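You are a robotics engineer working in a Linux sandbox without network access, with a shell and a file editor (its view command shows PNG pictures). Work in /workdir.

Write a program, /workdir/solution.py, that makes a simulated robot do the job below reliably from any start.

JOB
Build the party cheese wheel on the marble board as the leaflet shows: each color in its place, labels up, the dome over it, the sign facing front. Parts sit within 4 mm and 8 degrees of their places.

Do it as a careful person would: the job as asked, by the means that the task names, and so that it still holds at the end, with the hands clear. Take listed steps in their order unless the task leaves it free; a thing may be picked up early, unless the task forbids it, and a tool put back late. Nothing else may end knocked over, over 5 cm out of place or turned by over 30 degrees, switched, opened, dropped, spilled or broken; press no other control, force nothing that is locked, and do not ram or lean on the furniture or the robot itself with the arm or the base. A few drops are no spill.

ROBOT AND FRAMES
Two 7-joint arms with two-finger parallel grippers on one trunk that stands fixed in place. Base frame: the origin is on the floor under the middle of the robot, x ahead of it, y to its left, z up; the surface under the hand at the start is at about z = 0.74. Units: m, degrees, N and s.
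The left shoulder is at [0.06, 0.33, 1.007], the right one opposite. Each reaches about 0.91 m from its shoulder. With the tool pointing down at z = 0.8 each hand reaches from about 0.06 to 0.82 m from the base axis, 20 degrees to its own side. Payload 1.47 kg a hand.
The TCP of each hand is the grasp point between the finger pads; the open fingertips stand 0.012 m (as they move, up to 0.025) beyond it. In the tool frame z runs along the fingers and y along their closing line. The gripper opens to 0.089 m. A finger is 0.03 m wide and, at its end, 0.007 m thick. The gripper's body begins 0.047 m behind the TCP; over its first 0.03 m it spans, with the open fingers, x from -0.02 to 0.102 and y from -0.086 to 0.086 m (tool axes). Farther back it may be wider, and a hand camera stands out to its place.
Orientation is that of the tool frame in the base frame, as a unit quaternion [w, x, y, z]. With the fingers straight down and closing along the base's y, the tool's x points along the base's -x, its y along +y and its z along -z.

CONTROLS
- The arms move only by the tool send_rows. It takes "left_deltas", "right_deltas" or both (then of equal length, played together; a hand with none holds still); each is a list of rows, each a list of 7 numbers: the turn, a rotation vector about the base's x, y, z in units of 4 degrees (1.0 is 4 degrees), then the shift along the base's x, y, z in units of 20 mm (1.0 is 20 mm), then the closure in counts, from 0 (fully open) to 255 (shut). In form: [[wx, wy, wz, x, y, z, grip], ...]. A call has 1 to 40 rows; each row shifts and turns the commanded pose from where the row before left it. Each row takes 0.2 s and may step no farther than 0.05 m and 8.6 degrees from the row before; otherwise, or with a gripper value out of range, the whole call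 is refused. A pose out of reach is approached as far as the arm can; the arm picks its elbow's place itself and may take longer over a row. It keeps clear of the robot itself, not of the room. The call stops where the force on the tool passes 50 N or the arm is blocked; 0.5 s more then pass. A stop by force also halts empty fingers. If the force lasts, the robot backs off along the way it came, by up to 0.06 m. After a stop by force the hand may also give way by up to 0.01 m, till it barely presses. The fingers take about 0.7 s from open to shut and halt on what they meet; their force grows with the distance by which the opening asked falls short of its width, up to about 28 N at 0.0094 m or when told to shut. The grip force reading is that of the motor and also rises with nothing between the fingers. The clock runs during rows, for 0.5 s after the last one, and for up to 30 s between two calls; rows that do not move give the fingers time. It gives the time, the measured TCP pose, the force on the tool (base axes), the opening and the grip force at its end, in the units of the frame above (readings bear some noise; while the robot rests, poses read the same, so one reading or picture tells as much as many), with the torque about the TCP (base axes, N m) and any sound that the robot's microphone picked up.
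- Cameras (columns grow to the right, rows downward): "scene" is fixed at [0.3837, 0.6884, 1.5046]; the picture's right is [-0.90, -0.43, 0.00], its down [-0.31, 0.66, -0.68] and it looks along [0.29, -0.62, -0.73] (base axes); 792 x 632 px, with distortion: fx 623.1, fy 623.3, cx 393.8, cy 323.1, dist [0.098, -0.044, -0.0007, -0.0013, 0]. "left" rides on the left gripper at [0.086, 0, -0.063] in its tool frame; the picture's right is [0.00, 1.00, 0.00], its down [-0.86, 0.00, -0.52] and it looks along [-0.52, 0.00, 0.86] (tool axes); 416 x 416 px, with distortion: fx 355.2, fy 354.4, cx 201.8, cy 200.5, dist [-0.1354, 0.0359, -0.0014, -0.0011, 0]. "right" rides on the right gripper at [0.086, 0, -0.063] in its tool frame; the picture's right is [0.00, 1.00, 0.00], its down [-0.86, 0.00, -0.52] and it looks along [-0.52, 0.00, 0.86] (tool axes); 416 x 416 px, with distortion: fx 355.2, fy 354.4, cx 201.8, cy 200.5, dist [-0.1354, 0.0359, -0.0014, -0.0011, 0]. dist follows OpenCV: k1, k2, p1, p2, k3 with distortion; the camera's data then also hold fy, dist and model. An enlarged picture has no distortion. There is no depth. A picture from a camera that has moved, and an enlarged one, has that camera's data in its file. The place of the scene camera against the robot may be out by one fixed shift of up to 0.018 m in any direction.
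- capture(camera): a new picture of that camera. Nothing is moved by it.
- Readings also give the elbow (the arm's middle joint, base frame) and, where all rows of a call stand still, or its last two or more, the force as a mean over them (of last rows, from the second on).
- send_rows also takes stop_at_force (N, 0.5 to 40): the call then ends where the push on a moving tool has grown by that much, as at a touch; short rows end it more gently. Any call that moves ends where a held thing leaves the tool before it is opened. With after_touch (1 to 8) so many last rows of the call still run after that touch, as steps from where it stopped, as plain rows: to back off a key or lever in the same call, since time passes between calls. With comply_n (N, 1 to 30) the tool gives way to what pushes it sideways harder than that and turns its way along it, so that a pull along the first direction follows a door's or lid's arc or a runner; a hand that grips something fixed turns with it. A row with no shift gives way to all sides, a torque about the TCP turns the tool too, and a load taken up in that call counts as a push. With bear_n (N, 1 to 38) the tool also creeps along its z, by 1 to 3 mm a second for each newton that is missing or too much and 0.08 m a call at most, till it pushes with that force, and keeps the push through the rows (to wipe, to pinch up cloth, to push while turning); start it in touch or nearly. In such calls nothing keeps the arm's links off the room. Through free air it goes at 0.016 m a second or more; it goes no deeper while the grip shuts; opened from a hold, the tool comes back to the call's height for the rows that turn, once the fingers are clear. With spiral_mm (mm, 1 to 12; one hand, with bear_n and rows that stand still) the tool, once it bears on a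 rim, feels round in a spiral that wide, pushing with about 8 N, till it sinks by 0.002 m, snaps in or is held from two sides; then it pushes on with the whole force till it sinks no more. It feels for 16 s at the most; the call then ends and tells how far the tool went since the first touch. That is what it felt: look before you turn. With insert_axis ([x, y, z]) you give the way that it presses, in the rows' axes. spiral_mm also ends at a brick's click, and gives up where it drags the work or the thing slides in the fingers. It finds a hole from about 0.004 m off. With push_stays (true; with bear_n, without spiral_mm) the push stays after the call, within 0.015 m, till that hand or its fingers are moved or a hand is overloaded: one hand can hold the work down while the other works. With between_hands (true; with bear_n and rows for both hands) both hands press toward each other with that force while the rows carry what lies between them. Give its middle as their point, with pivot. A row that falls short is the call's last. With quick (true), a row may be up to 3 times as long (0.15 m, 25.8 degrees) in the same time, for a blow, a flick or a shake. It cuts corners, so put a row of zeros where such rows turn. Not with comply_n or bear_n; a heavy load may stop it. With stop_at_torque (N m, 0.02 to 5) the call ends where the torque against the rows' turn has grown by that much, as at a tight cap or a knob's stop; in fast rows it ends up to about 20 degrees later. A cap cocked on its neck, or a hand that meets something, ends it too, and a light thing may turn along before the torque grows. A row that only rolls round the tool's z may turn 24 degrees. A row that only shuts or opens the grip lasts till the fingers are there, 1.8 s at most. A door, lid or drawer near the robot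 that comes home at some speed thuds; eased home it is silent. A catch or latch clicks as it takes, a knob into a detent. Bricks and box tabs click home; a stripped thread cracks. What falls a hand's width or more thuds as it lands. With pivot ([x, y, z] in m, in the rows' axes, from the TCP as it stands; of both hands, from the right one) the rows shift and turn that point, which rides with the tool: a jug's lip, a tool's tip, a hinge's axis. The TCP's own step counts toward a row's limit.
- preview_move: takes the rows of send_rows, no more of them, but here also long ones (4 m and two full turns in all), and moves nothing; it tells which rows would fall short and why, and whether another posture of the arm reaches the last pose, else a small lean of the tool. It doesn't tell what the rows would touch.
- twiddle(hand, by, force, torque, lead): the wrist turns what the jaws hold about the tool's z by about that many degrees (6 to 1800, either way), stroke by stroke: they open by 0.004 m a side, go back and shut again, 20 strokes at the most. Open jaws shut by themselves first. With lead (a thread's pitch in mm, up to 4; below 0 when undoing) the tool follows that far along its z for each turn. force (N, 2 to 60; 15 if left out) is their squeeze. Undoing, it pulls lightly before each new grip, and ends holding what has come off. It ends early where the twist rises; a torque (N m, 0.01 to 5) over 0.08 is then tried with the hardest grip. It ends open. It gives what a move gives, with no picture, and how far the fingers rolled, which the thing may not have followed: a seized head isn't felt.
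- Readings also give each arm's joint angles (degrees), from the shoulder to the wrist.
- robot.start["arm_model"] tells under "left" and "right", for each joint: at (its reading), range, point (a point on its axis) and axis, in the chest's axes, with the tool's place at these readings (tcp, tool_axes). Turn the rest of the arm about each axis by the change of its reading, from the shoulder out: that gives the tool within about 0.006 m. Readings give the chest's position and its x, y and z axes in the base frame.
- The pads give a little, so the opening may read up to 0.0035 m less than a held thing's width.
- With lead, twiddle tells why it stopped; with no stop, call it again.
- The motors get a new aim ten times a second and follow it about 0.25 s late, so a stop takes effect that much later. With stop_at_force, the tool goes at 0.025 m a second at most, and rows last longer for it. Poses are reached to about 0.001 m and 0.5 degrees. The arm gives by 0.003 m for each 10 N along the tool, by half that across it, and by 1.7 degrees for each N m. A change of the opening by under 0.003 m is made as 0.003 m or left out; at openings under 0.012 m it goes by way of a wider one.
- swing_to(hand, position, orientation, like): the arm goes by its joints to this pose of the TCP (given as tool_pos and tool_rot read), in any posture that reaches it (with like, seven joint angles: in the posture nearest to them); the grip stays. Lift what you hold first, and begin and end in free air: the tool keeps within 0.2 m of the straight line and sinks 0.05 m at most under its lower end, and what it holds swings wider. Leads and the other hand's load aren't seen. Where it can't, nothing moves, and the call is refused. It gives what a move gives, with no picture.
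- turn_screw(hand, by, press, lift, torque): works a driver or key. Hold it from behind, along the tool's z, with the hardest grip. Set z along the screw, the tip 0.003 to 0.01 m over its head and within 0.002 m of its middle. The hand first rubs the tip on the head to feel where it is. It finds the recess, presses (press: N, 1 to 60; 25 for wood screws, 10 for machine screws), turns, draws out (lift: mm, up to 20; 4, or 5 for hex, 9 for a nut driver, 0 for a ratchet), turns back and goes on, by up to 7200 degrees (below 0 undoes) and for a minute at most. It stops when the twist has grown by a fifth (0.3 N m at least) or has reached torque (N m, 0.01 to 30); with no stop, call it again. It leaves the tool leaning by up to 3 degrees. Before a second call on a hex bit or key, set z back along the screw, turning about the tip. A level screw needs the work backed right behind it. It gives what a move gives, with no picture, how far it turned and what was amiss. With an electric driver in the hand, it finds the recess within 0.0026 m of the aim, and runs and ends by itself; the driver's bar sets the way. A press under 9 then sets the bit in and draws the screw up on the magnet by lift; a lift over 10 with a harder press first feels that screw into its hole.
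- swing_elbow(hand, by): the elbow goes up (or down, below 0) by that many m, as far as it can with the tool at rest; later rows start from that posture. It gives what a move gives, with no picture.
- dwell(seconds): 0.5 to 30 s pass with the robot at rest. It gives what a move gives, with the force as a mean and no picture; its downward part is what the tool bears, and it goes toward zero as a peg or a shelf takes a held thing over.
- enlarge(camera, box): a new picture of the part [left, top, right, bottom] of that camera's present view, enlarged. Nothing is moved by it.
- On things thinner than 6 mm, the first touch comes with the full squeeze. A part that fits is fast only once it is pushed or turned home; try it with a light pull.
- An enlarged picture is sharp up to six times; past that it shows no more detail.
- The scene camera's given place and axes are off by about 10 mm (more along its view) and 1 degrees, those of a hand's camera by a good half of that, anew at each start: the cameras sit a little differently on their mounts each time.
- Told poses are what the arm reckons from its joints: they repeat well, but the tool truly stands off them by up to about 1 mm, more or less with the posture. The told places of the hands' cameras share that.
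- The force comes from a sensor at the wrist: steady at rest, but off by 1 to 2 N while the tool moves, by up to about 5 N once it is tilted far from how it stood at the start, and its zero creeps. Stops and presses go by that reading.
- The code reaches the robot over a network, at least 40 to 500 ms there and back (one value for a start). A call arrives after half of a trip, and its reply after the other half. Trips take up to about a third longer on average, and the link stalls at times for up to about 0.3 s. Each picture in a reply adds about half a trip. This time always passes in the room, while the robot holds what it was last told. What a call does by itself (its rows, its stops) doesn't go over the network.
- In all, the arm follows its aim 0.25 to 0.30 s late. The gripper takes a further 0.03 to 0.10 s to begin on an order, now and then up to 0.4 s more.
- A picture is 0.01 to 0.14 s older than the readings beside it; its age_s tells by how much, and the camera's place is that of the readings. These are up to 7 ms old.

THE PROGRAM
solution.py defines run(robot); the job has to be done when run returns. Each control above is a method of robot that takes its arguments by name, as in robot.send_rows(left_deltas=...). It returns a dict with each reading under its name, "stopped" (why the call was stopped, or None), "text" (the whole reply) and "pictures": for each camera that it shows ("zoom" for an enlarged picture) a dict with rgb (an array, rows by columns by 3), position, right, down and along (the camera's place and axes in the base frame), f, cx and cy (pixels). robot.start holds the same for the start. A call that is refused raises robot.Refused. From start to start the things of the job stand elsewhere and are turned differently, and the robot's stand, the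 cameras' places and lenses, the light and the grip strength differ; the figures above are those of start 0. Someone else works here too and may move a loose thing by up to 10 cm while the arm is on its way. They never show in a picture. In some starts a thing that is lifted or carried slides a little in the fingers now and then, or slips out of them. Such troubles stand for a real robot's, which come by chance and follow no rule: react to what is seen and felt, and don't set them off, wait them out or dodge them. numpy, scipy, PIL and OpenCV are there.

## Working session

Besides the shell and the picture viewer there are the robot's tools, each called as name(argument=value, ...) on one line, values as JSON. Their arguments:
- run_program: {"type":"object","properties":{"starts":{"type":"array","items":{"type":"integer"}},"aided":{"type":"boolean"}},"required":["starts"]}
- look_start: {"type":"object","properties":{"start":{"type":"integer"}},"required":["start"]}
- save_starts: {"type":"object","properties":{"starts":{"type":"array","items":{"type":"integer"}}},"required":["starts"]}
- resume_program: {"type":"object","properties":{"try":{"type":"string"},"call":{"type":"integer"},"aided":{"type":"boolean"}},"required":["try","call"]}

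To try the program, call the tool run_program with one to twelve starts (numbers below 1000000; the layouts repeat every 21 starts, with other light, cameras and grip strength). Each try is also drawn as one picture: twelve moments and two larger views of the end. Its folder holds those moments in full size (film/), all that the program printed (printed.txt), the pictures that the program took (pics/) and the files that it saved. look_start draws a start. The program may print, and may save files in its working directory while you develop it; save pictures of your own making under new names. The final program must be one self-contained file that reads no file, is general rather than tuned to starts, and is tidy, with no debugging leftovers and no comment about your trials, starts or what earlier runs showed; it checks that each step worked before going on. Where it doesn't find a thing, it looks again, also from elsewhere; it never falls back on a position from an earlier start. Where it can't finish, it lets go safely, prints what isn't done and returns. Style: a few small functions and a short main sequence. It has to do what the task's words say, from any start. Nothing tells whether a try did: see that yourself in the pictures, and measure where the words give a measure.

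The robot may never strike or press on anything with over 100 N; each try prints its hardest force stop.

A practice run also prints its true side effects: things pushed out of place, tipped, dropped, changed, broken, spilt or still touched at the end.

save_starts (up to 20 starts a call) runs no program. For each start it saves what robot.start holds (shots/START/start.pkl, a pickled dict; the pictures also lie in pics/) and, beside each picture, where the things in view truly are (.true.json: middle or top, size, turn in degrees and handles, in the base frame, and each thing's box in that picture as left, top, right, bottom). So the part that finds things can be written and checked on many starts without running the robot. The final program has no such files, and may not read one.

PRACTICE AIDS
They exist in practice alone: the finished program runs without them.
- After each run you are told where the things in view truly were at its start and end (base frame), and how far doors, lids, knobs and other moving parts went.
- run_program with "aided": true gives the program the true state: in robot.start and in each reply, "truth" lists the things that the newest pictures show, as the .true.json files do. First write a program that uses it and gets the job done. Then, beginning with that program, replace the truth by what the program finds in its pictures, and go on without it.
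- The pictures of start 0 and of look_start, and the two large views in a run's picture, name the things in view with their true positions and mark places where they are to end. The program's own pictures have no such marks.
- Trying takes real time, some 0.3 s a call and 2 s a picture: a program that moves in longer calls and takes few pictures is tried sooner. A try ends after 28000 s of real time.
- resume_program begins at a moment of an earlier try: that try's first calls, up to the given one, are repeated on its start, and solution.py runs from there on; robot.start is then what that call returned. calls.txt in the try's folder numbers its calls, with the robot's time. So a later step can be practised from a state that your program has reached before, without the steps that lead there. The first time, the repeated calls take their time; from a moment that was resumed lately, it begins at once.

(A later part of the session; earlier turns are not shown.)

View /workdir/dev/m1.png

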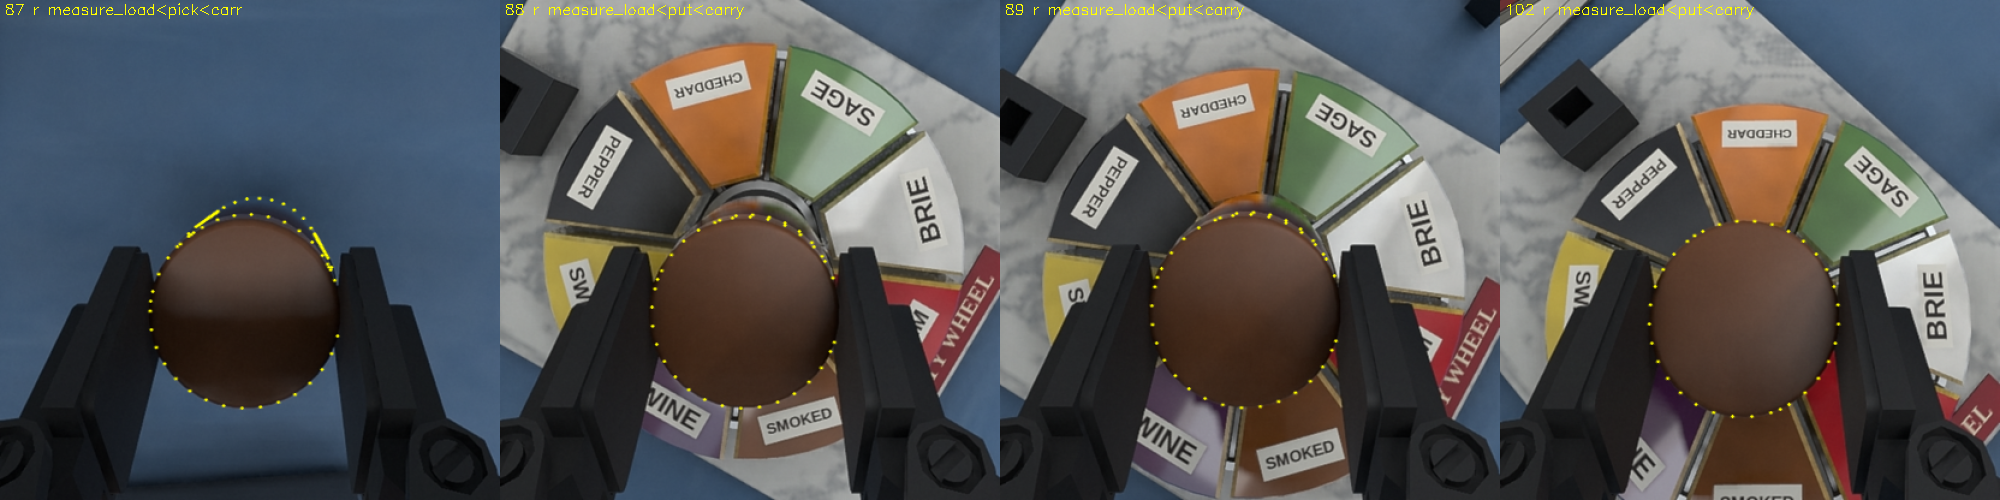

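```bash
cd /workdir; ls; ls dev; wc -l solution.py src/*.py; ls -d runs/025* 2>/dev/null || ls -d */025* | head -20
```

```text
dev
pics
runs
shots
solution.py
src
start0
ba.py
ba2.py
ba_mounts.pkl
ba_mounts2.pkl
ba_runs.txt
base.py
build.sh
cal1.py
cal2.py
cal3.npy
cal3b.npy
collect.py
dims.py
e1.py
e2.py
e3.py
e4.py
e_a.py
e_b.py
e_c.py
e_d.py
e_e.py
e_f.py
ed.py
geo.py
harness.py
inj1.py
inj2.py
inj3.py
inj4.py
inject.py
labs.pkl
logs.py
m1.png
m2.png
m3.png
mont.py
notes.py
o1.py
o2.py
o3.py
o4.py
o5.py
o6.py
o7.py
o8.py
o9.py
ortho0.py
par.sh
sol.py
src_013
src_015
src_017
src_023
src_024
src_025
t_cal.py
t_cal2.py
t_check.py
t_dome.py
t_end.py
t_fall.py
t_fk.py
t_hand.py
t_hand2.py
t_hand3.py
t_ident.py
t_jar.py
t_jarflip.py
t_lab.py
t_lab2.py
t_last.py
t_plan.py
t_pockets.py
t_post.py
t_q.py
t_rind.py
t_rum.py
t_rum2.py
t_rum3.py
t_show.py
t_sign.py
t_sim.py
t_st.py
t_survey.py
t_tint.py
t_tint2.py
t_tint3.py
t_tint4.py
t_tmp.py
tints.pkl
v1.py
v2.py
  1605 solution.py
   193 src/1_geometry.py
   243 src/2_vision.py
   239 src/3_arm.py
   128 src/4_bench.py
   406 src/5_survey.py
   136 src/6_plan.py
   277 src/7_handling.py
  3227 total
runs/025_start1008
runs/025_start1009
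runs/025_start1010
runs/025_start1011
runs/025_start1012
runs/025_start1013
runs/025_start1014
runs/025_start1015
runs/025_start1016
runs/025_start1017
runs/025_start1018
runs/025_start1019
```

```bash
cd /workdir; cat solution.py | sed -n 1,560p
```

```text
"""Build the party cheese wheel on the marble board, in the order of the leaflet.

Every thing is known by its shape. The hand cameras are calibrated on the board, the shapes are
found in their pictures, and each part is looked at again before it is gripped, while it is held
and after it is let go. Poses are 4 x 4 matrices in the base frame; units are m and degrees.
"""
import collections
import contextlib
import copy
import functools
import itertools
from dataclasses import dataclass, field

import cv2
import numpy as np
from numpy.linalg import inv, norm
from scipy.ndimage import gaussian_filter
from scipy.optimize import least_squares, linear_sum_assignment
from scipy.spatial import ConvexHull
from scipy.spatial.transform import Rotation

TABLE = 0.74
UP = np.array([0.0, 0.0, 1.0])


class Trouble(Exception):
    """A step did not work out, and has to be looked at anew."""


class NoGrip(Trouble):
    """There is no grip that takes a thing where it has to go."""


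class GiveUp(Exception):
    """The job cannot be finished."""


# ---------------------------------------------------------------- poses

def frame(shift=(0, 0, 0), turn=(0, 0, 0)):
    pose = np.eye(4)
    pose[:3, :3] = Rotation.from_rotvec(np.asarray(turn, float), degrees=True).as_matrix()
    pose[:3, 3] = shift
    return pose


def level(x=0.0, y=0.0, z=0.0, yaw=0.0):
    c, s = np.cos(np.radians(yaw)), np.sin(np.radians(yaw))
    return np.array([[c, -s, 0, x], [s, c, 0, y], [0, 0, 1, z], [0, 0, 0, 1.0]])


def moved(pose, shift):
    return level(*shift) @ pose


def apply(pose, points):
    return points @ pose[:3, :3].T + pose[:3, 3]


def turn_between(a, b):
    """The rotation vector, in base axes, that turns pose a into pose b."""
    return Rotation.from_matrix(b[:3, :3] @ a[:3, :3].T).as_rotvec(degrees=True)


def gap(a, b):
    return norm(b[:3, 3] - a[:3, 3]), norm(turn_between(a, b))


def heading(pose):
    return np.degrees(np.arctan2(-pose[0, 1], pose[1, 1]))


def wrap(angle):
    return (angle + 180) % 360 - 180


def unit(vectors):
    return vectors / np.maximum(norm(vectors, axis=-1, keepdims=True), 1e-12)


# ---------------------------------------------------------------- shapes

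def box(xs, ys, zs):
    return np.array(list(itertools.product(xs, ys, zs)), float)


def flat(outline, z):
    return np.column_stack([outline, np.full(len(outline), z)])


def rectangle(x, y, length, width, z):
    return flat([x, y] + np.array([[-1, -1], [1, -1], [1, 1], [-1, 1], [-1, -1]]) * [length / 2, width / 2], z)


def arc(radius, z, half=180.0, steps=32):
    angles = np.radians(np.linspace(-half, half, steps + 1))
    return flat(radius * np.column_stack([np.cos(angles), np.sin(angles)]), z)


def lathe(*profile):
    return np.vstack([arc(radius, z)[1:] for radius, z in profile])


def drum(radius, bottom, top, rounding):
    shoulder = np.radians([0, 22.5, 45, 67.5, 90])
    return lathe((radius, bottom), *zip(radius - rounding * (1 - np.cos(shoulder)), top - rounding * (1 - np.sin(shoulder))))


def hull_edges(corners):
    """The edges of a convex solid: both ends, and the normals of the two faces that meet there."""
    hull = ConvexHull(corners)
    normals = hull.equations[:, :3]
    for i, others in enumerate(hull.neighbors):
        for k, j in enumerate(others):
            if j > i and normals[i] @ normals[j] < 0.9995:
                yield *corners[np.delete(hull.simplices[i], k)], normals[i], normals[j]


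def hull_planes(corners):
    return np.unique(ConvexHull(corners).equations.round(6), axis=0)


def sample_edges(edges, pitch):
    """Points along the edges, and the index of the edge that each lies on."""
    counts = [max(1, round(norm(edge[1] - edge[0]) / pitch)) for edge in edges]
    points = [a + np.outer((np.arange(n) + 0.5) / n, b - a) for (a, b, *_), n in zip(edges, counts)]
    return np.vstack(points), np.repeat(np.arange(len(edges)), counts)


class Shape:
    """Convex solids with lines marked on their tops. Clear solids hide nothing; unseen ones only take up room."""

    def __init__(self, solids, marks=(), clear=(), unseen=(), pitch=0.003):
        edges = [edge for solid in (*solids, *clear) for edge in hull_edges(solid)]
        lines = [(a, b, UP, UP) for mark in marks for a, b in zip(mark, mark[1:])]
        self.points, index = sample_edges(edges + lines, pitch)
        table = np.array(edges + lines)[index]
        self.tangents = unit(table[:, 1] - table[:, 0])
        self.normals = table[:, 2:]
        self.sharp = (index >= len(edges)) | ((table[:, 2] * table[:, 3]).sum(1) < 0.87)
        self.opaque = [hull_planes(solid) for solid in solids]
        self.bulk = self.opaque + [hull_planes(solid) for solid in (*clear, *unseen)]
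        self.corners = np.vstack([*solids, *clear, *unseen])
        skin = np.vstack([self.corners, sample_edges(edges, 0.008)[0]])
        self.skin = skin[np.unique((skin / 0.004).round(), axis=0, return_index=True)[1]]
        seen = np.vstack([*solids, *clear])
        self.middle = (seen.min(0) + seen.max(0)) / 2
        self.girth = np.sort(np.ptp(seen, axis=0))[0]
        self.radius = norm(seen - self.middle, axis=1).max()
        self.span = norm(self.corners - self.middle, axis=1).max()

    def distance(self, pose, points):
        """How far the points are from the shape, at the least; below zero inside it."""
        local = apply(inv(pose), points)
        far = norm(local - self.middle, axis=1) - self.span
        near = far < 0.05
        if near.any():
            far[near] = np.min([(local[near] @ p[:, :3].T + p[:, 3]).max(1) for p in self.bulk], axis=0)
        return far


def wedge_ring(z, inset=0.0):
    rind = arc(0.0799 - inset, z, np.degrees(np.arcsin((0.0286 - 1.3 * inset) / (0.0799 - inset))), 6)
    return np.vstack([rind, box([0.0281 + inset], np.array([-1, 1]) * (0.0095 - 0.67 * inset), [z])]) - [WEDGE_RADIUS, 0, 0]


def board_shape():
    """The board's origin lies under the middle of the wheel, with x toward the socket."""
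    def slab(bottom, top):
        return np.vstack([apply(level(0.018 + 0.11 * x, 0.085 * y, 0, np.degrees(np.arctan2(y, x))), arc(0.0199, z, 45, 4))
                          for x, y, z in box([-1, 1], [-1, 1], [bottom, top])])

    spokes = [apply(level(yaw=22.5 + 45 * k), box([0.031, 0.078], [y], [0.0277])) for k in range(8) for y in (-0.0012, 0.0012)]
    rings = [arc(0.0845, 0.032, steps=64), arc(0.081, 0.032, steps=64), arc(0.0271, 0.032), arc(0.0232, 0.032)]
    return Shape([slab(0.0015, 0.019), box([SOCKET - 0.0158, SOCKET + 0.0158], [-0.0178, 0.0178], [0.02, 0.0458])],
                 [rectangle(SOCKET, 0, 0.0124, 0.016, 0.046), rectangle(-0.101, 0, 0.0158, 0.1, 0.0201), *spokes, *rings],
                 unseen=[slab(0, 0.02), lathe((0.085, 0.02), (0.085, 0.032))], pitch=0.005)


WEDGE_RADIUS, SOCKET = 0.054, 0.122
BOARD = board_shape()
LEAFLET = Shape([np.vstack([box([x], [-0.21, 0.21], [z]) for x, z in ((0, 0), (0.153, 0.265), (0.155, 0.264), (0.003, 0))])],
                unseen=[box([0.1, 0.195], [-0.21, 0.21], [0, 0.1])], pitch=0.01)
WEDGE = Shape([np.vstack([wedge_ring(0, 0.0015), wedge_ring(0.0026), wedge_ring(0.0417), wedge_ring(0.044, 0.0015)])],
              [rectangle(0.0117, 0, 0.0114, 0.0304, 0.0442)])
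JAR = Shape([lathe((0.0205, 0), (0.022, 0.0018), (0.022, 0.049), (0.0206, 0.052)), drum(0.0212, 0.052, 0.064, 0.0023)])
DOME = Shape([drum(0.0148, 0.0914, 0.1087, 0.003)], clear=[drum(0.0896, 0, 0.081, 0.0079)], pitch=0.008)
POST = Shape([box([-0.006, 0.006], [-0.008, 0.008], [0, 0.1003]), box([-0.006, 0.006], [-0.016, 0.016], [0.1003, 0.1158])],
             [box([x], [-0.016, 0.016], [0.116]) for x in (-0.003, 0.003)])
SIGN = Shape([box([-0.0015, 0.0015], [-0.035, 0.035], [0, 0.058])])
BLOCK = Shape([box([-0.028, 0.028], [-0.07, 0.07], [0, 0.0216])], [rectangle(0, 0.046, 0.014, 0.018, 0.0218)], pitch=0.005)
SIGN_IN_BLOCK = level(0.0006, -0.024, 0.010)
SIGN_IN_POST = level(z=0.104)


# ---------------------------------------------------------------- pictures

# How far a fit may shift (m) and turn (degrees) a shape along and about x, y and z.
ON_TABLE = (0.02, 0.02, 0.0002, 0.1, 0.1, 20)
ANY_WAY = (0.01, 0.01, 0.01, 5, 5, 10)
WIDE = (0.01, 0.01, 0.01, 15, 15, 15)
SEATED = (0.005, 0.005, 0.003, 3, 3, 5)
IN_SLOT = (0.005, 0.005, 0.0003, 0.3, 4, 3)
IN_HAND = (0.005, 0.0008, 0.005, 1, 8, 1.5)


def hidden(points, eye, solids, swell):
    """Which points the solids, grown by swell, hide from the eye."""
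    result = np.zeros(len(points), bool)
    for planes in solids:
        height = points @ planes[:, :3].T + planes[:, 3] - swell
        slope = (eye - points) @ planes[:, :3].T
        crossing = -height / np.where(np.abs(slope) < 1e-12, 1e-12, slope)
        result |= np.where(slope < 0, crossing, 0).max(1).clip(0) < np.where(slope >= 0, crossing, 1).min(1).clip(max=1)
    return result


class View:
    """An undistorted picture, the told and the true place of its camera, and what is known to block its sight."""

    def __init__(self, picture, told, mount, screens):
        self.told, self.pose = told, told @ mount
        self.eye = self.pose[:3, 3]
        self.f, self.centre = picture["f"], np.array([picture["cx"], picture["cy"]])
        self.rgb = cv2.GaussianBlur(picture["rgb"].astype(np.float32), (0, 0), 0.8)
        self.size = np.array(self.rgb.shape[1::-1])
        self.screens = list(screens)
        self.tone = np.sqrt(self.rgb / max(self.rgb.mean(), 40.0) + 0.03)
        self.edges = self._edge_map()
        self.solid = self._not_table()

    def _edge_map(self):
        """Edge strength from 0 to 1, with twice the edge's direction as its phase."""
        tone = cv2.GaussianBlur(self.tone, (0, 0), 0.7)
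        slope = (cv2.Sobel(tone, cv2.CV_32F, 1, 0) + 1j * cv2.Sobel(tone, cv2.CV_32F, 0, 1)) / 8
        doubled = (slope ** 2).sum(2)
        return doubled / (np.abs(doubled) + 0.012 ** 2)

    def _not_table(self):
        """From 0 on the blue table top to 1 on everything else."""
        red, green, blue = np.moveaxis(self.rgb + 4, 2, 0)
        blueness = np.minimum((green - red) / (green + red), (blue - green) / (blue + green))
        table = (blueness > 0.05) & (green > 35)
        if table.mean() < 0.02:
            return np.ones_like(green)
        pale = (0.7 - blueness / np.median(blueness[table])) / 0.3
        dark = (0.65 - green / np.median(green[table])) / 0.15
        return np.maximum(pale, dark).clip(0, 1)

    def project(self, points):
        local = (points - self.eye) @ self.pose[:3, :3]
        return self.f * local[..., :2] / np.maximum(local[..., 2:], 1e-3) + self.centre

    def ground(self, pixels, z):
        rays = flat((pixels - self.centre) / self.f, 1) @ self.pose[:3, :3].T
        return self.eye + rays * (z - self.eye[2]) / np.minimum(rays[:, 2:], -0.05)

    def metres_per_pixel(self, points):
        return np.maximum((points - self.eye) @ self.pose[:3, 2], 0.01) / self.f

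    def sees(self, points):
        pixels = self.project(points)
        seen = ((pixels > 2) & (pixels < self.size - 3)).all(1)
        for shape, pose in self.screens:
            eye, local = apply(inv(pose), self.eye), apply(inv(pose), points)
            near = seen & (norm(np.cross(unit(local - eye), shape.middle - eye), axis=1) < shape.radius + 0.002)
            if near.any():
                seen[near] = ~hidden(local[near], eye, shape.opaque, 0.0008)
        return seen

    def at(self, image, pixels):
        x, y = np.moveaxis(np.clip(pixels + 0.5, 0, self.size - 1).astype(int), -1, 0)
        return image[y, x]

    def outline(self, shape, pose):
        """The shape's edge points in sight: places, pixels, outward normals, which of them lie on
        its silhouette, and what share they are of those that face the camera."""
        eye = apply(inv(pose), self.eye)
        facing = np.einsum("nkj,nj->nk", shape.normals, eye - shape.points) > 0
        rim = facing[:, 0] != facing[:, 1]
        index = np.flatnonzero(rim | (facing[:, 0] & shape.sharp))
        index = index[~hidden(shape.points[index], eye, shape.opaque, -1e-4)]
        seen = self.sees(apply(pose, shape.points[index]))
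        index = index[seen]
        points = apply(pose, shape.points[index])
        pixels = self.project(points)
        along = unit(self.project(points + 1e-4 * shape.tangents[index] @ pose[:3, :3].T) - pixels)
        outward = self.project(points + 1e-4 * shape.normals[index].sum(1) @ pose[:3, :3].T) - pixels
        normals = along[:, ::-1] * [1, -1]
        normals[(normals * outward).sum(1) < 0] *= -1
        return points, pixels, normals, rim[index], seen.sum() / max(len(seen), 1)

    def seek_edges(self, pixels, normals, window):
        """For each pixel, how far along its normal the likeliest edge lies, and how clear it is."""
        steps = np.arange(-np.ceil(window) - 1, np.ceil(window) + 1.1, 0.5)
        profile = 0
        for side in (-1.2, 0, 1.2):
            line = (pixels + side * normals[:, ::-1] * [1, -1])[:, None] + steps[:, None] * normals[:, None]
            profile += cv2.remap(self.tone, line.astype(np.float32), None, cv2.INTER_LINEAR, borderMode=cv2.BORDER_REPLICATE) / 3
        slope = norm(profile[:, 2:] - profile[:, :-2], axis=2)
        before, here, after, steps = slope[:, :-2], slope[:, 1:-1], slope[:, 2:], steps[2:-2]
        merit = ((here >= before) & (here > after)) * np.sqrt(here) * np.exp(-(steps / window) ** 2)
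        best = np.arange(len(pixels)), merit.argmax(1)
        fine = (before - after)[best] / np.minimum((before - 2 * here + after)[best], -1e-9) / 4
        return steps[best[1]] + fine.clip(-0.5, 0.5), (merit[best] > 0) * (here[best] / 0.02).clip(0, 1) ** 2


def rate(view, shape, pose, on_table=False, shifts=np.zeros((1, 2))):
    """How well the picture shows the shape there, up to 1, for each shift in pixels."""
    points, pixels, normals, rim, share = view.outline(shape, pose)
    if rim.sum() < 12 or share < (0.7 if on_table else 0.25 * (len(points) < 60)):
        return np.zeros(len(shifts))
    places = pixels + shifts[:, None]
    score = (view.at(view.edges, places) * (normals @ [1, -1j]) ** 2).real.mean(1)
    step = normals[rim] * np.maximum(0.0014 / view.metres_per_pixel(points[rim]), 1.5)[:, None]
    inside, outside = places[:, rim] - step, places[:, rim] + 2 * step
    if on_table and shape is not DOME:
        score = (score + (view.at(view.solid, inside) - view.at(view.solid, outside)).mean(1)) / 2
    if shape is SIGN:
        red, green, _ = np.moveaxis(view.at(view.rgb, inside), 2, 0)
        score *= (1.5 * (red > 1.2 * green).mean(1)).clip(0, 1)
    return score


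def fit(views, shape, pose, slack, window=0.005, axes=np.eye(4)):
    """Move the shape, as far as the slack about the given axes allows, till its edges lie on those seen."""
    pivot = moved(axes, apply(pose, shape.middle) - axes[:3, 3])
    scale = np.r_[slack[:3], np.radians(slack[3:])]
    total = np.zeros(6)
    for reach in np.geomspace(window, 0.0008, 6):
        rows = []
        for view in views:
            points, pixels, normals, _, _ = view.outline(shape, pose)
            if len(points) < 12:
                continue
            size = view.metres_per_pixel(points)
            offsets, clear = view.seek_edges(pixels, normals, max(2.0, reach / size.mean()))
            ray = -(normals * (pixels - view.centre)).sum(1) / view.f
            push = np.column_stack([normals, ray]) @ view.pose[:3, :3].T @ pivot[:3, :3]
            noise = np.maximum(max(reach / 4, 0.0002), 0.4 * size)
            rows.append(np.column_stack([push / noise[:, None], np.cross(apply(inv(pivot), points), push) / noise[:, None],
                                         offsets * size / noise, clear * min(1, 40 / len(points))]))
        if not rows:
            break
        jacobian, errors, trust = np.split(np.vstack(rows), [6, 7], axis=1)
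        jacobian, step = jacobian * scale, np.zeros(6)
        for _ in range(6):
            weights = trust[:, 0] / (1 + (errors[:, 0] - jacobian @ step) ** 2 / 2)
            step = np.linalg.solve(jacobian.T * weights @ jacobian + np.eye(6), jacobian.T @ (weights * errors[:, 0]) - total)
        total += step
        pose = pivot @ frame(step[:3] * scale[:3], step[3:] * slack[3:]) @ inv(pivot) @ pose
    return pose


def best_of(views, shape, poses, on_table=False):
    """The highest score that any of the poses gets, and that pose."""
    scores = [np.mean([rate(view, shape, pose, on_table)[0] for view in views] or [0]) for pose in poses]
    return max(scores), poses[np.argmax(scores)]


def search(view, shape, poses, reach, slack=ON_TABLE, on_table=False, axes=np.eye(4)):
    """The best fit, and its score, of the shape at any of the poses, shifted level by up to reach."""
    middle = apply(poses[0], shape.middle)
    grid = flat(box(*[np.linspace(-reach, reach, 19)] * 2, [0])[:, :2], 0)
    shifts = view.project(middle + grid) - view.project(middle)
    scores = np.array([rate(view, shape, pose, on_table, shifts) for pose in poses])
    fits = [fit([view], shape, moved(poses[k], grid[scores[k].argmax()]), slack, max(0.004, reach / 5), axes)
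            for k in np.argsort(-scores.max(1))[:3]]
    return best_of([view], shape, fits, on_table)


def roughened(view):
    """The view with its edges spread over a few millimetres, and with nothing to block its sight."""
    rough, spread = copy.copy(view), 0.002 / view.metres_per_pixel(view.ground(view.size[None] / 2, TABLE))[0]
    edges = gaussian_filter(view.edges, spread) * spread
    rough.edges, rough.screens = edges / np.maximum(np.abs(edges), 1), []
    return rough


def rate_roughly(view, shape, pose, spots):
    """How well the edges suit a shape that is turned like the pose, with its middle at each of the spots."""
    _, pixels, normals, _, _ = view.outline(shape, pose)
    every = len(pixels) // 40 + 1
    shifts = view.project(spots) - view.project(apply(pose, shape.middle))
    matches = (view.at(view.edges, pixels[::every] + shifts[:, None]) * (normals[::every] @ [1, -1j]) ** 2).real
    return matches.sum(1) / max(matches.shape[1], 20)


def sight_any_way(views, shape, spots, floor):
    """Likely poses of a shape that lies any way on or a little above the floor, in line with one of the spots in the first view."""
    top, *sides = map(roughened, views)
    centre = top.ground(top.size[None] / 2, spots[0, 2])[0]
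    poses = [frame(centre, turn) @ level(*-shape.middle) for turn in Rotation.random(3000, 0).as_rotvec(degrees=True)]
    poses = [pose for pose in poses if shape is not DOME or pose[2, 2] > 0.6]
    scores = np.array([rate_roughly(top, shape, pose, spots) for pose in poses])
    pairs = [(k, at) for at in range(len(spots)) for k in np.argsort(-scores[:, at])[:6]]
    found = []
    for k, at in sorted(pairs, key=lambda pair: -scores[pair])[:600]:
        pose = frame(top.eye, np.degrees(np.cross(unit(centre - top.eye), unit(spots[at] - top.eye)))) @ level(*-top.eye) @ poses[k]
        middle = apply(pose, shape.middle)
        lowest = floor + middle[2] - apply(pose, shape.corners)[:, 2].min()
        ray = np.vstack([top.ground(top.project(middle)[None], lowest + height) for height in np.arange(-0.004, 0.07, 0.004)])
        totals = scores[k, at] + sum(rate_roughly(view, shape, moved(pose, ray[5] - middle), ray) for view in sides)
        found.append((np.max(totals), moved(pose, ray[np.argmax(totals)] - middle)))
    found.sort(key=lambda item: -item[0])
    return [fit(views, shape, fit(views, shape, pose, WIDE, max(0.008, shape.radius / 6)), ANY_WAY, 0.003) for _, pose in found[:40]]


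def spun(shape, rest, point, count):
    """The shape in a resting pose, with its middle over the point, turned every way."""
    middle = apply(rest, shape.middle)
    return [level(*point[:2], 0, yaw) @ moved(rest, [-middle[0], -middle[1], 0]) for yaw in np.arange(count) * 360 / count]


def blobs(view):
    """The pixels in the middle of whatever stands on the table, thickest first, with their thickness."""
    count, labels, stats, _ = cv2.connectedComponentsWithStats((view.solid < 0.5).astype(np.uint8))
    large = [k for k in range(1, count) if stats[k, cv2.CC_STAT_AREA] > 0.02 * labels.size]
    if not large:
        return
    top = np.zeros(labels.shape, np.uint8)
    cv2.fillConvexPoly(top, cv2.convexHull(cv2.findNonZero(np.isin(labels, large).astype(np.uint8))), 1)
    filled = cv2.morphologyEx((view.solid >= 0.5).astype(np.uint8), cv2.MORPH_CLOSE, np.ones((5, 5)))
    depth = cv2.distanceTransform(np.pad(top & filled, 1), cv2.DIST_L2, 5)[1:-1, 1:-1]
    ridge = np.where(depth >= cv2.dilate(depth, np.ones((3, 3))) - 0.5, depth, 0)
    while ridge.max() > 1.5:
        pixel = np.array(np.unravel_index(ridge.argmax(), ridge.shape)[::-1])
        size = view.metres_per_pixel(view.ground(pixel[None], TABLE + 0.03))[0]
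        yield pixel, 2 * ridge.max() * size
        cv2.circle(ridge, pixel.tolist(), int(max(0.018 / size, 0.8 * ridge.max())), 0, -1)


def colours(view, pose, points):
    """The colours at those of a thing's points that are in sight."""
    points = apply(pose, points)
    return view.at(view.rgb, view.project(points[view.sees(points)]))


# ---------------------------------------------------------------- arms

DOWN = frame(turn=(0, 180, 0))
CAMERA = frame((0.0862, 0, -0.0632), (0, -31.1, 0)) @ level(yaw=90)
SHOULDER = {"left": np.array([0.06, 0.33, 1.007]), "right": np.array([0.06, -0.33, 1.007])}
UPPER_ARM, FOREARM, WRIST_OFFSET, TOOL_LENGTH = 0.2977, 0.3512, 0.076, 0.247
REACH = 0.638
OPEN = 0.089
HOME_POSTURE = (-15, -5, 0, 115, 0, 75, -15)


def fingertip(opening):
    """How far the fingertips stand beyond the TCP."""
    return np.interp(opening, [0, 0.03, 0.051, 0.061, OPEN], [0.0246, 0.025, 0.0228, 0.0207, 0.012])


class Gripper:
    """The hand at one opening: the shape that its camera sees, and points with the room they need."""
    made = {}

    def __init__(self, opening):
        half, tip = opening / 2, fingertip(opening)
        pad = np.vstack([box([-0.015, 0.015], [half, half + 0.007], [tip - 0.04, tip - 0.003]),
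                         box([-0.012, 0.012], [half, half + 0.007], [tip])])
        back = box([-0.011, 0.011], [half + 0.002, half + 0.0135], [tip - 0.048, tip - 0.01])
        link = np.vstack([box([-0.016, 0.016], [half, half + 0.02], [tip - 0.04]), box([-0.016, 0.016], [0.01], [-0.06]),
                          box([-0.012, 0.012], [0.052 + 0.77 * half], [-0.053 - 0.35 * half])])
        fingers = [solid * [1, side, 1] for solid in (pad, back, link) for side in (1, -1)]
        body = [box([-0.024, 0.024], [-0.052, 0.052], [-0.15, -0.05]), box([0.066, 0.106], [-0.016, 0.016], [-0.11, -0.062]),
                box([-0.056, -0.024], [-0.02, 0.02], [-0.128, -0.088]), box([-0.04, 0.04], [-0.04, 0.04], [-0.29, -0.15])]
        self.shape = Shape(fingers, unseen=body, pitch=0.02)
        parts = [(fingers[:4], 0.004, 0.0), (fingers[4:], 0.012, 0.003), (body, 0.012, 0.01)]
        points = [sample_edges([e for solid in solids for e in hull_edges(solid)], pitch)[0] for solids, pitch, _ in parts]
        self.points = np.vstack(points)
        self.room = np.repeat([room for _, _, room in parts], [len(p) for p in points])

    @classmethod
    def at(cls, opening):
        key = int(round(1000 * min(max(opening, 0), OPEN)))
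        if key not in cls.made:
            cls.made[key] = cls(key / 1000)
        return cls.made[key]


def wrist(hand, poses):
    """Where tool poses put the wrist, from the shoulder, and how far they twist the last joint."""
    x, z = poses[..., :3, 0], poses[..., :3, 2]
    flange = poses[..., :3, 3] - TOOL_LENGTH * z - SHOULDER[hand]
    out = unit(flange - (flange * z).sum(-1, keepdims=True) * z)
    return flange - WRIST_OFFSET * out, np.degrees(np.arctan2((np.cross(out, x) * z).sum(-1), (out * x).sum(-1)))


def wrist_bend(hand, poses):
    """With the elbow high: how far the fingers bend down from the forearm, and how far sideways."""
    place, fingers = wrist(hand, poses)[0], poses[..., :3, 2]
    stretch, outward = norm(place, axis=-1), unit(place * [1, 1, 0])
    forearm = np.arccos(place[..., 2] / stretch) + np.arccos(((FOREARM ** 2 + stretch ** 2 - UPPER_ARM ** 2) / (2 * FOREARM * stretch)).clip(-1, 1))
    bend = np.arctan2((fingers * outward).sum(-1), fingers[..., 2]) % (2 * np.pi) - forearm
    return np.degrees(bend) - 12.7, np.degrees(np.arcsin(np.cross(outward, fingers)[..., 2].clip(-1, 1)))


def strain(hand, poses):
    """How awkward tool poses are for an arm; infinite where it should not go."""
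    (place, twist), (bend, skew) = wrist(hand, poses), wrist_bend(hand, poses)
    stretch, across = norm(place, axis=-1), norm(place[..., :2], axis=-1)
    able = (stretch < REACH) & (across > 0.15) & (place[..., 0] > 0.03) & (np.abs(twist) < 160) & (poses[..., 2, 2] < -0.4) & (bend > -20)
    excess = [(stretch - 0.57) / 0.05, (np.abs(twist) - 120) / 30, (0.25 - across) / 0.08, (15 - bend) / 30, (np.abs(skew) - 20) / 30]
    return np.where(able, (np.clip(excess, 0, None) ** 2).sum(0), np.inf)


def backed_off(poses, distance):
    """Tool poses drawn back as straight upward as the fingers' closing line allows."""
    closing, result = poses[..., :3, 1], poses.copy()
    result[..., :3, 3] += distance * unit(UP - closing * closing[..., 2:])
    return result


def drawn_in(hand, pose):
    """The pose, shifted level by as little as brings it comfortably into reach."""
    for _ in range(40):
        place, _ = wrist(hand, pose)
        sign = int(norm(place[:2]) < 0.14) - int(norm(place) > REACH)
        if not sign:
            break
        pose = moved(pose, 0.005 * sign * unit(place * [1, 1, 0]))
    return pose


def line(hand, start, end):
    """Poses on the way from start to end, turning the way round that the wrist allows."""
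    yaw = wrap(heading(end) - heading(start))
    tilt = turn_between(start, level(yaw=-yaw) @ end)
    ways = []
    for spin in (yaw, yaw - np.copysign(360, yaw)):
        count = int(max(gap(start, end)[0] / 0.015, np.hypot(spin, 1.5 * norm(tilt)) / 7) + 0.999)
        way = [level(*(start[:3, 3] + t * (end - start)[:3, 3]), spin * t) @ frame(turn=tilt * t) @ moved(start, -start[:3, 3])
               for t in np.linspace(0, 1, count + 1)]
        if np.abs(np.diff(wrist(hand, np.array(way))[1])).max(initial=0) < 180:
            return way[1:]
        ways.append(way[1:])
    return ways[0]


class Arm:
    """One arm, its gripper and its camera. The grip is the tool's pose in the load's frame; the source is where the load stood."""

    def __init__(self, robot, hand):
        self.robot, self.hand, self.state = robot, hand, robot.start
        self.closure = 0.0
        self.load = self.grip = self.width = self.source = None
        self.mount = np.eye(4)
        self.model = {key: np.array(value) for key, value in robot.start["arm_model"][hand].items()}
        self.home = level(0.42, 1.4 * SHOULDER[hand][1], 1.06, 180) @ DOWN

    @property
    def pose(self):
        w, x, y, z = self.state[self.hand + "_tool_rot"]
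        return frame(self.state[self.hand + "_tool_pos"], Rotation.from_quat([x, y, z, w]).as_rotvec(degrees=True))

    @property
    def opening(self):
        return self.state[self.hand + "_width"]
```

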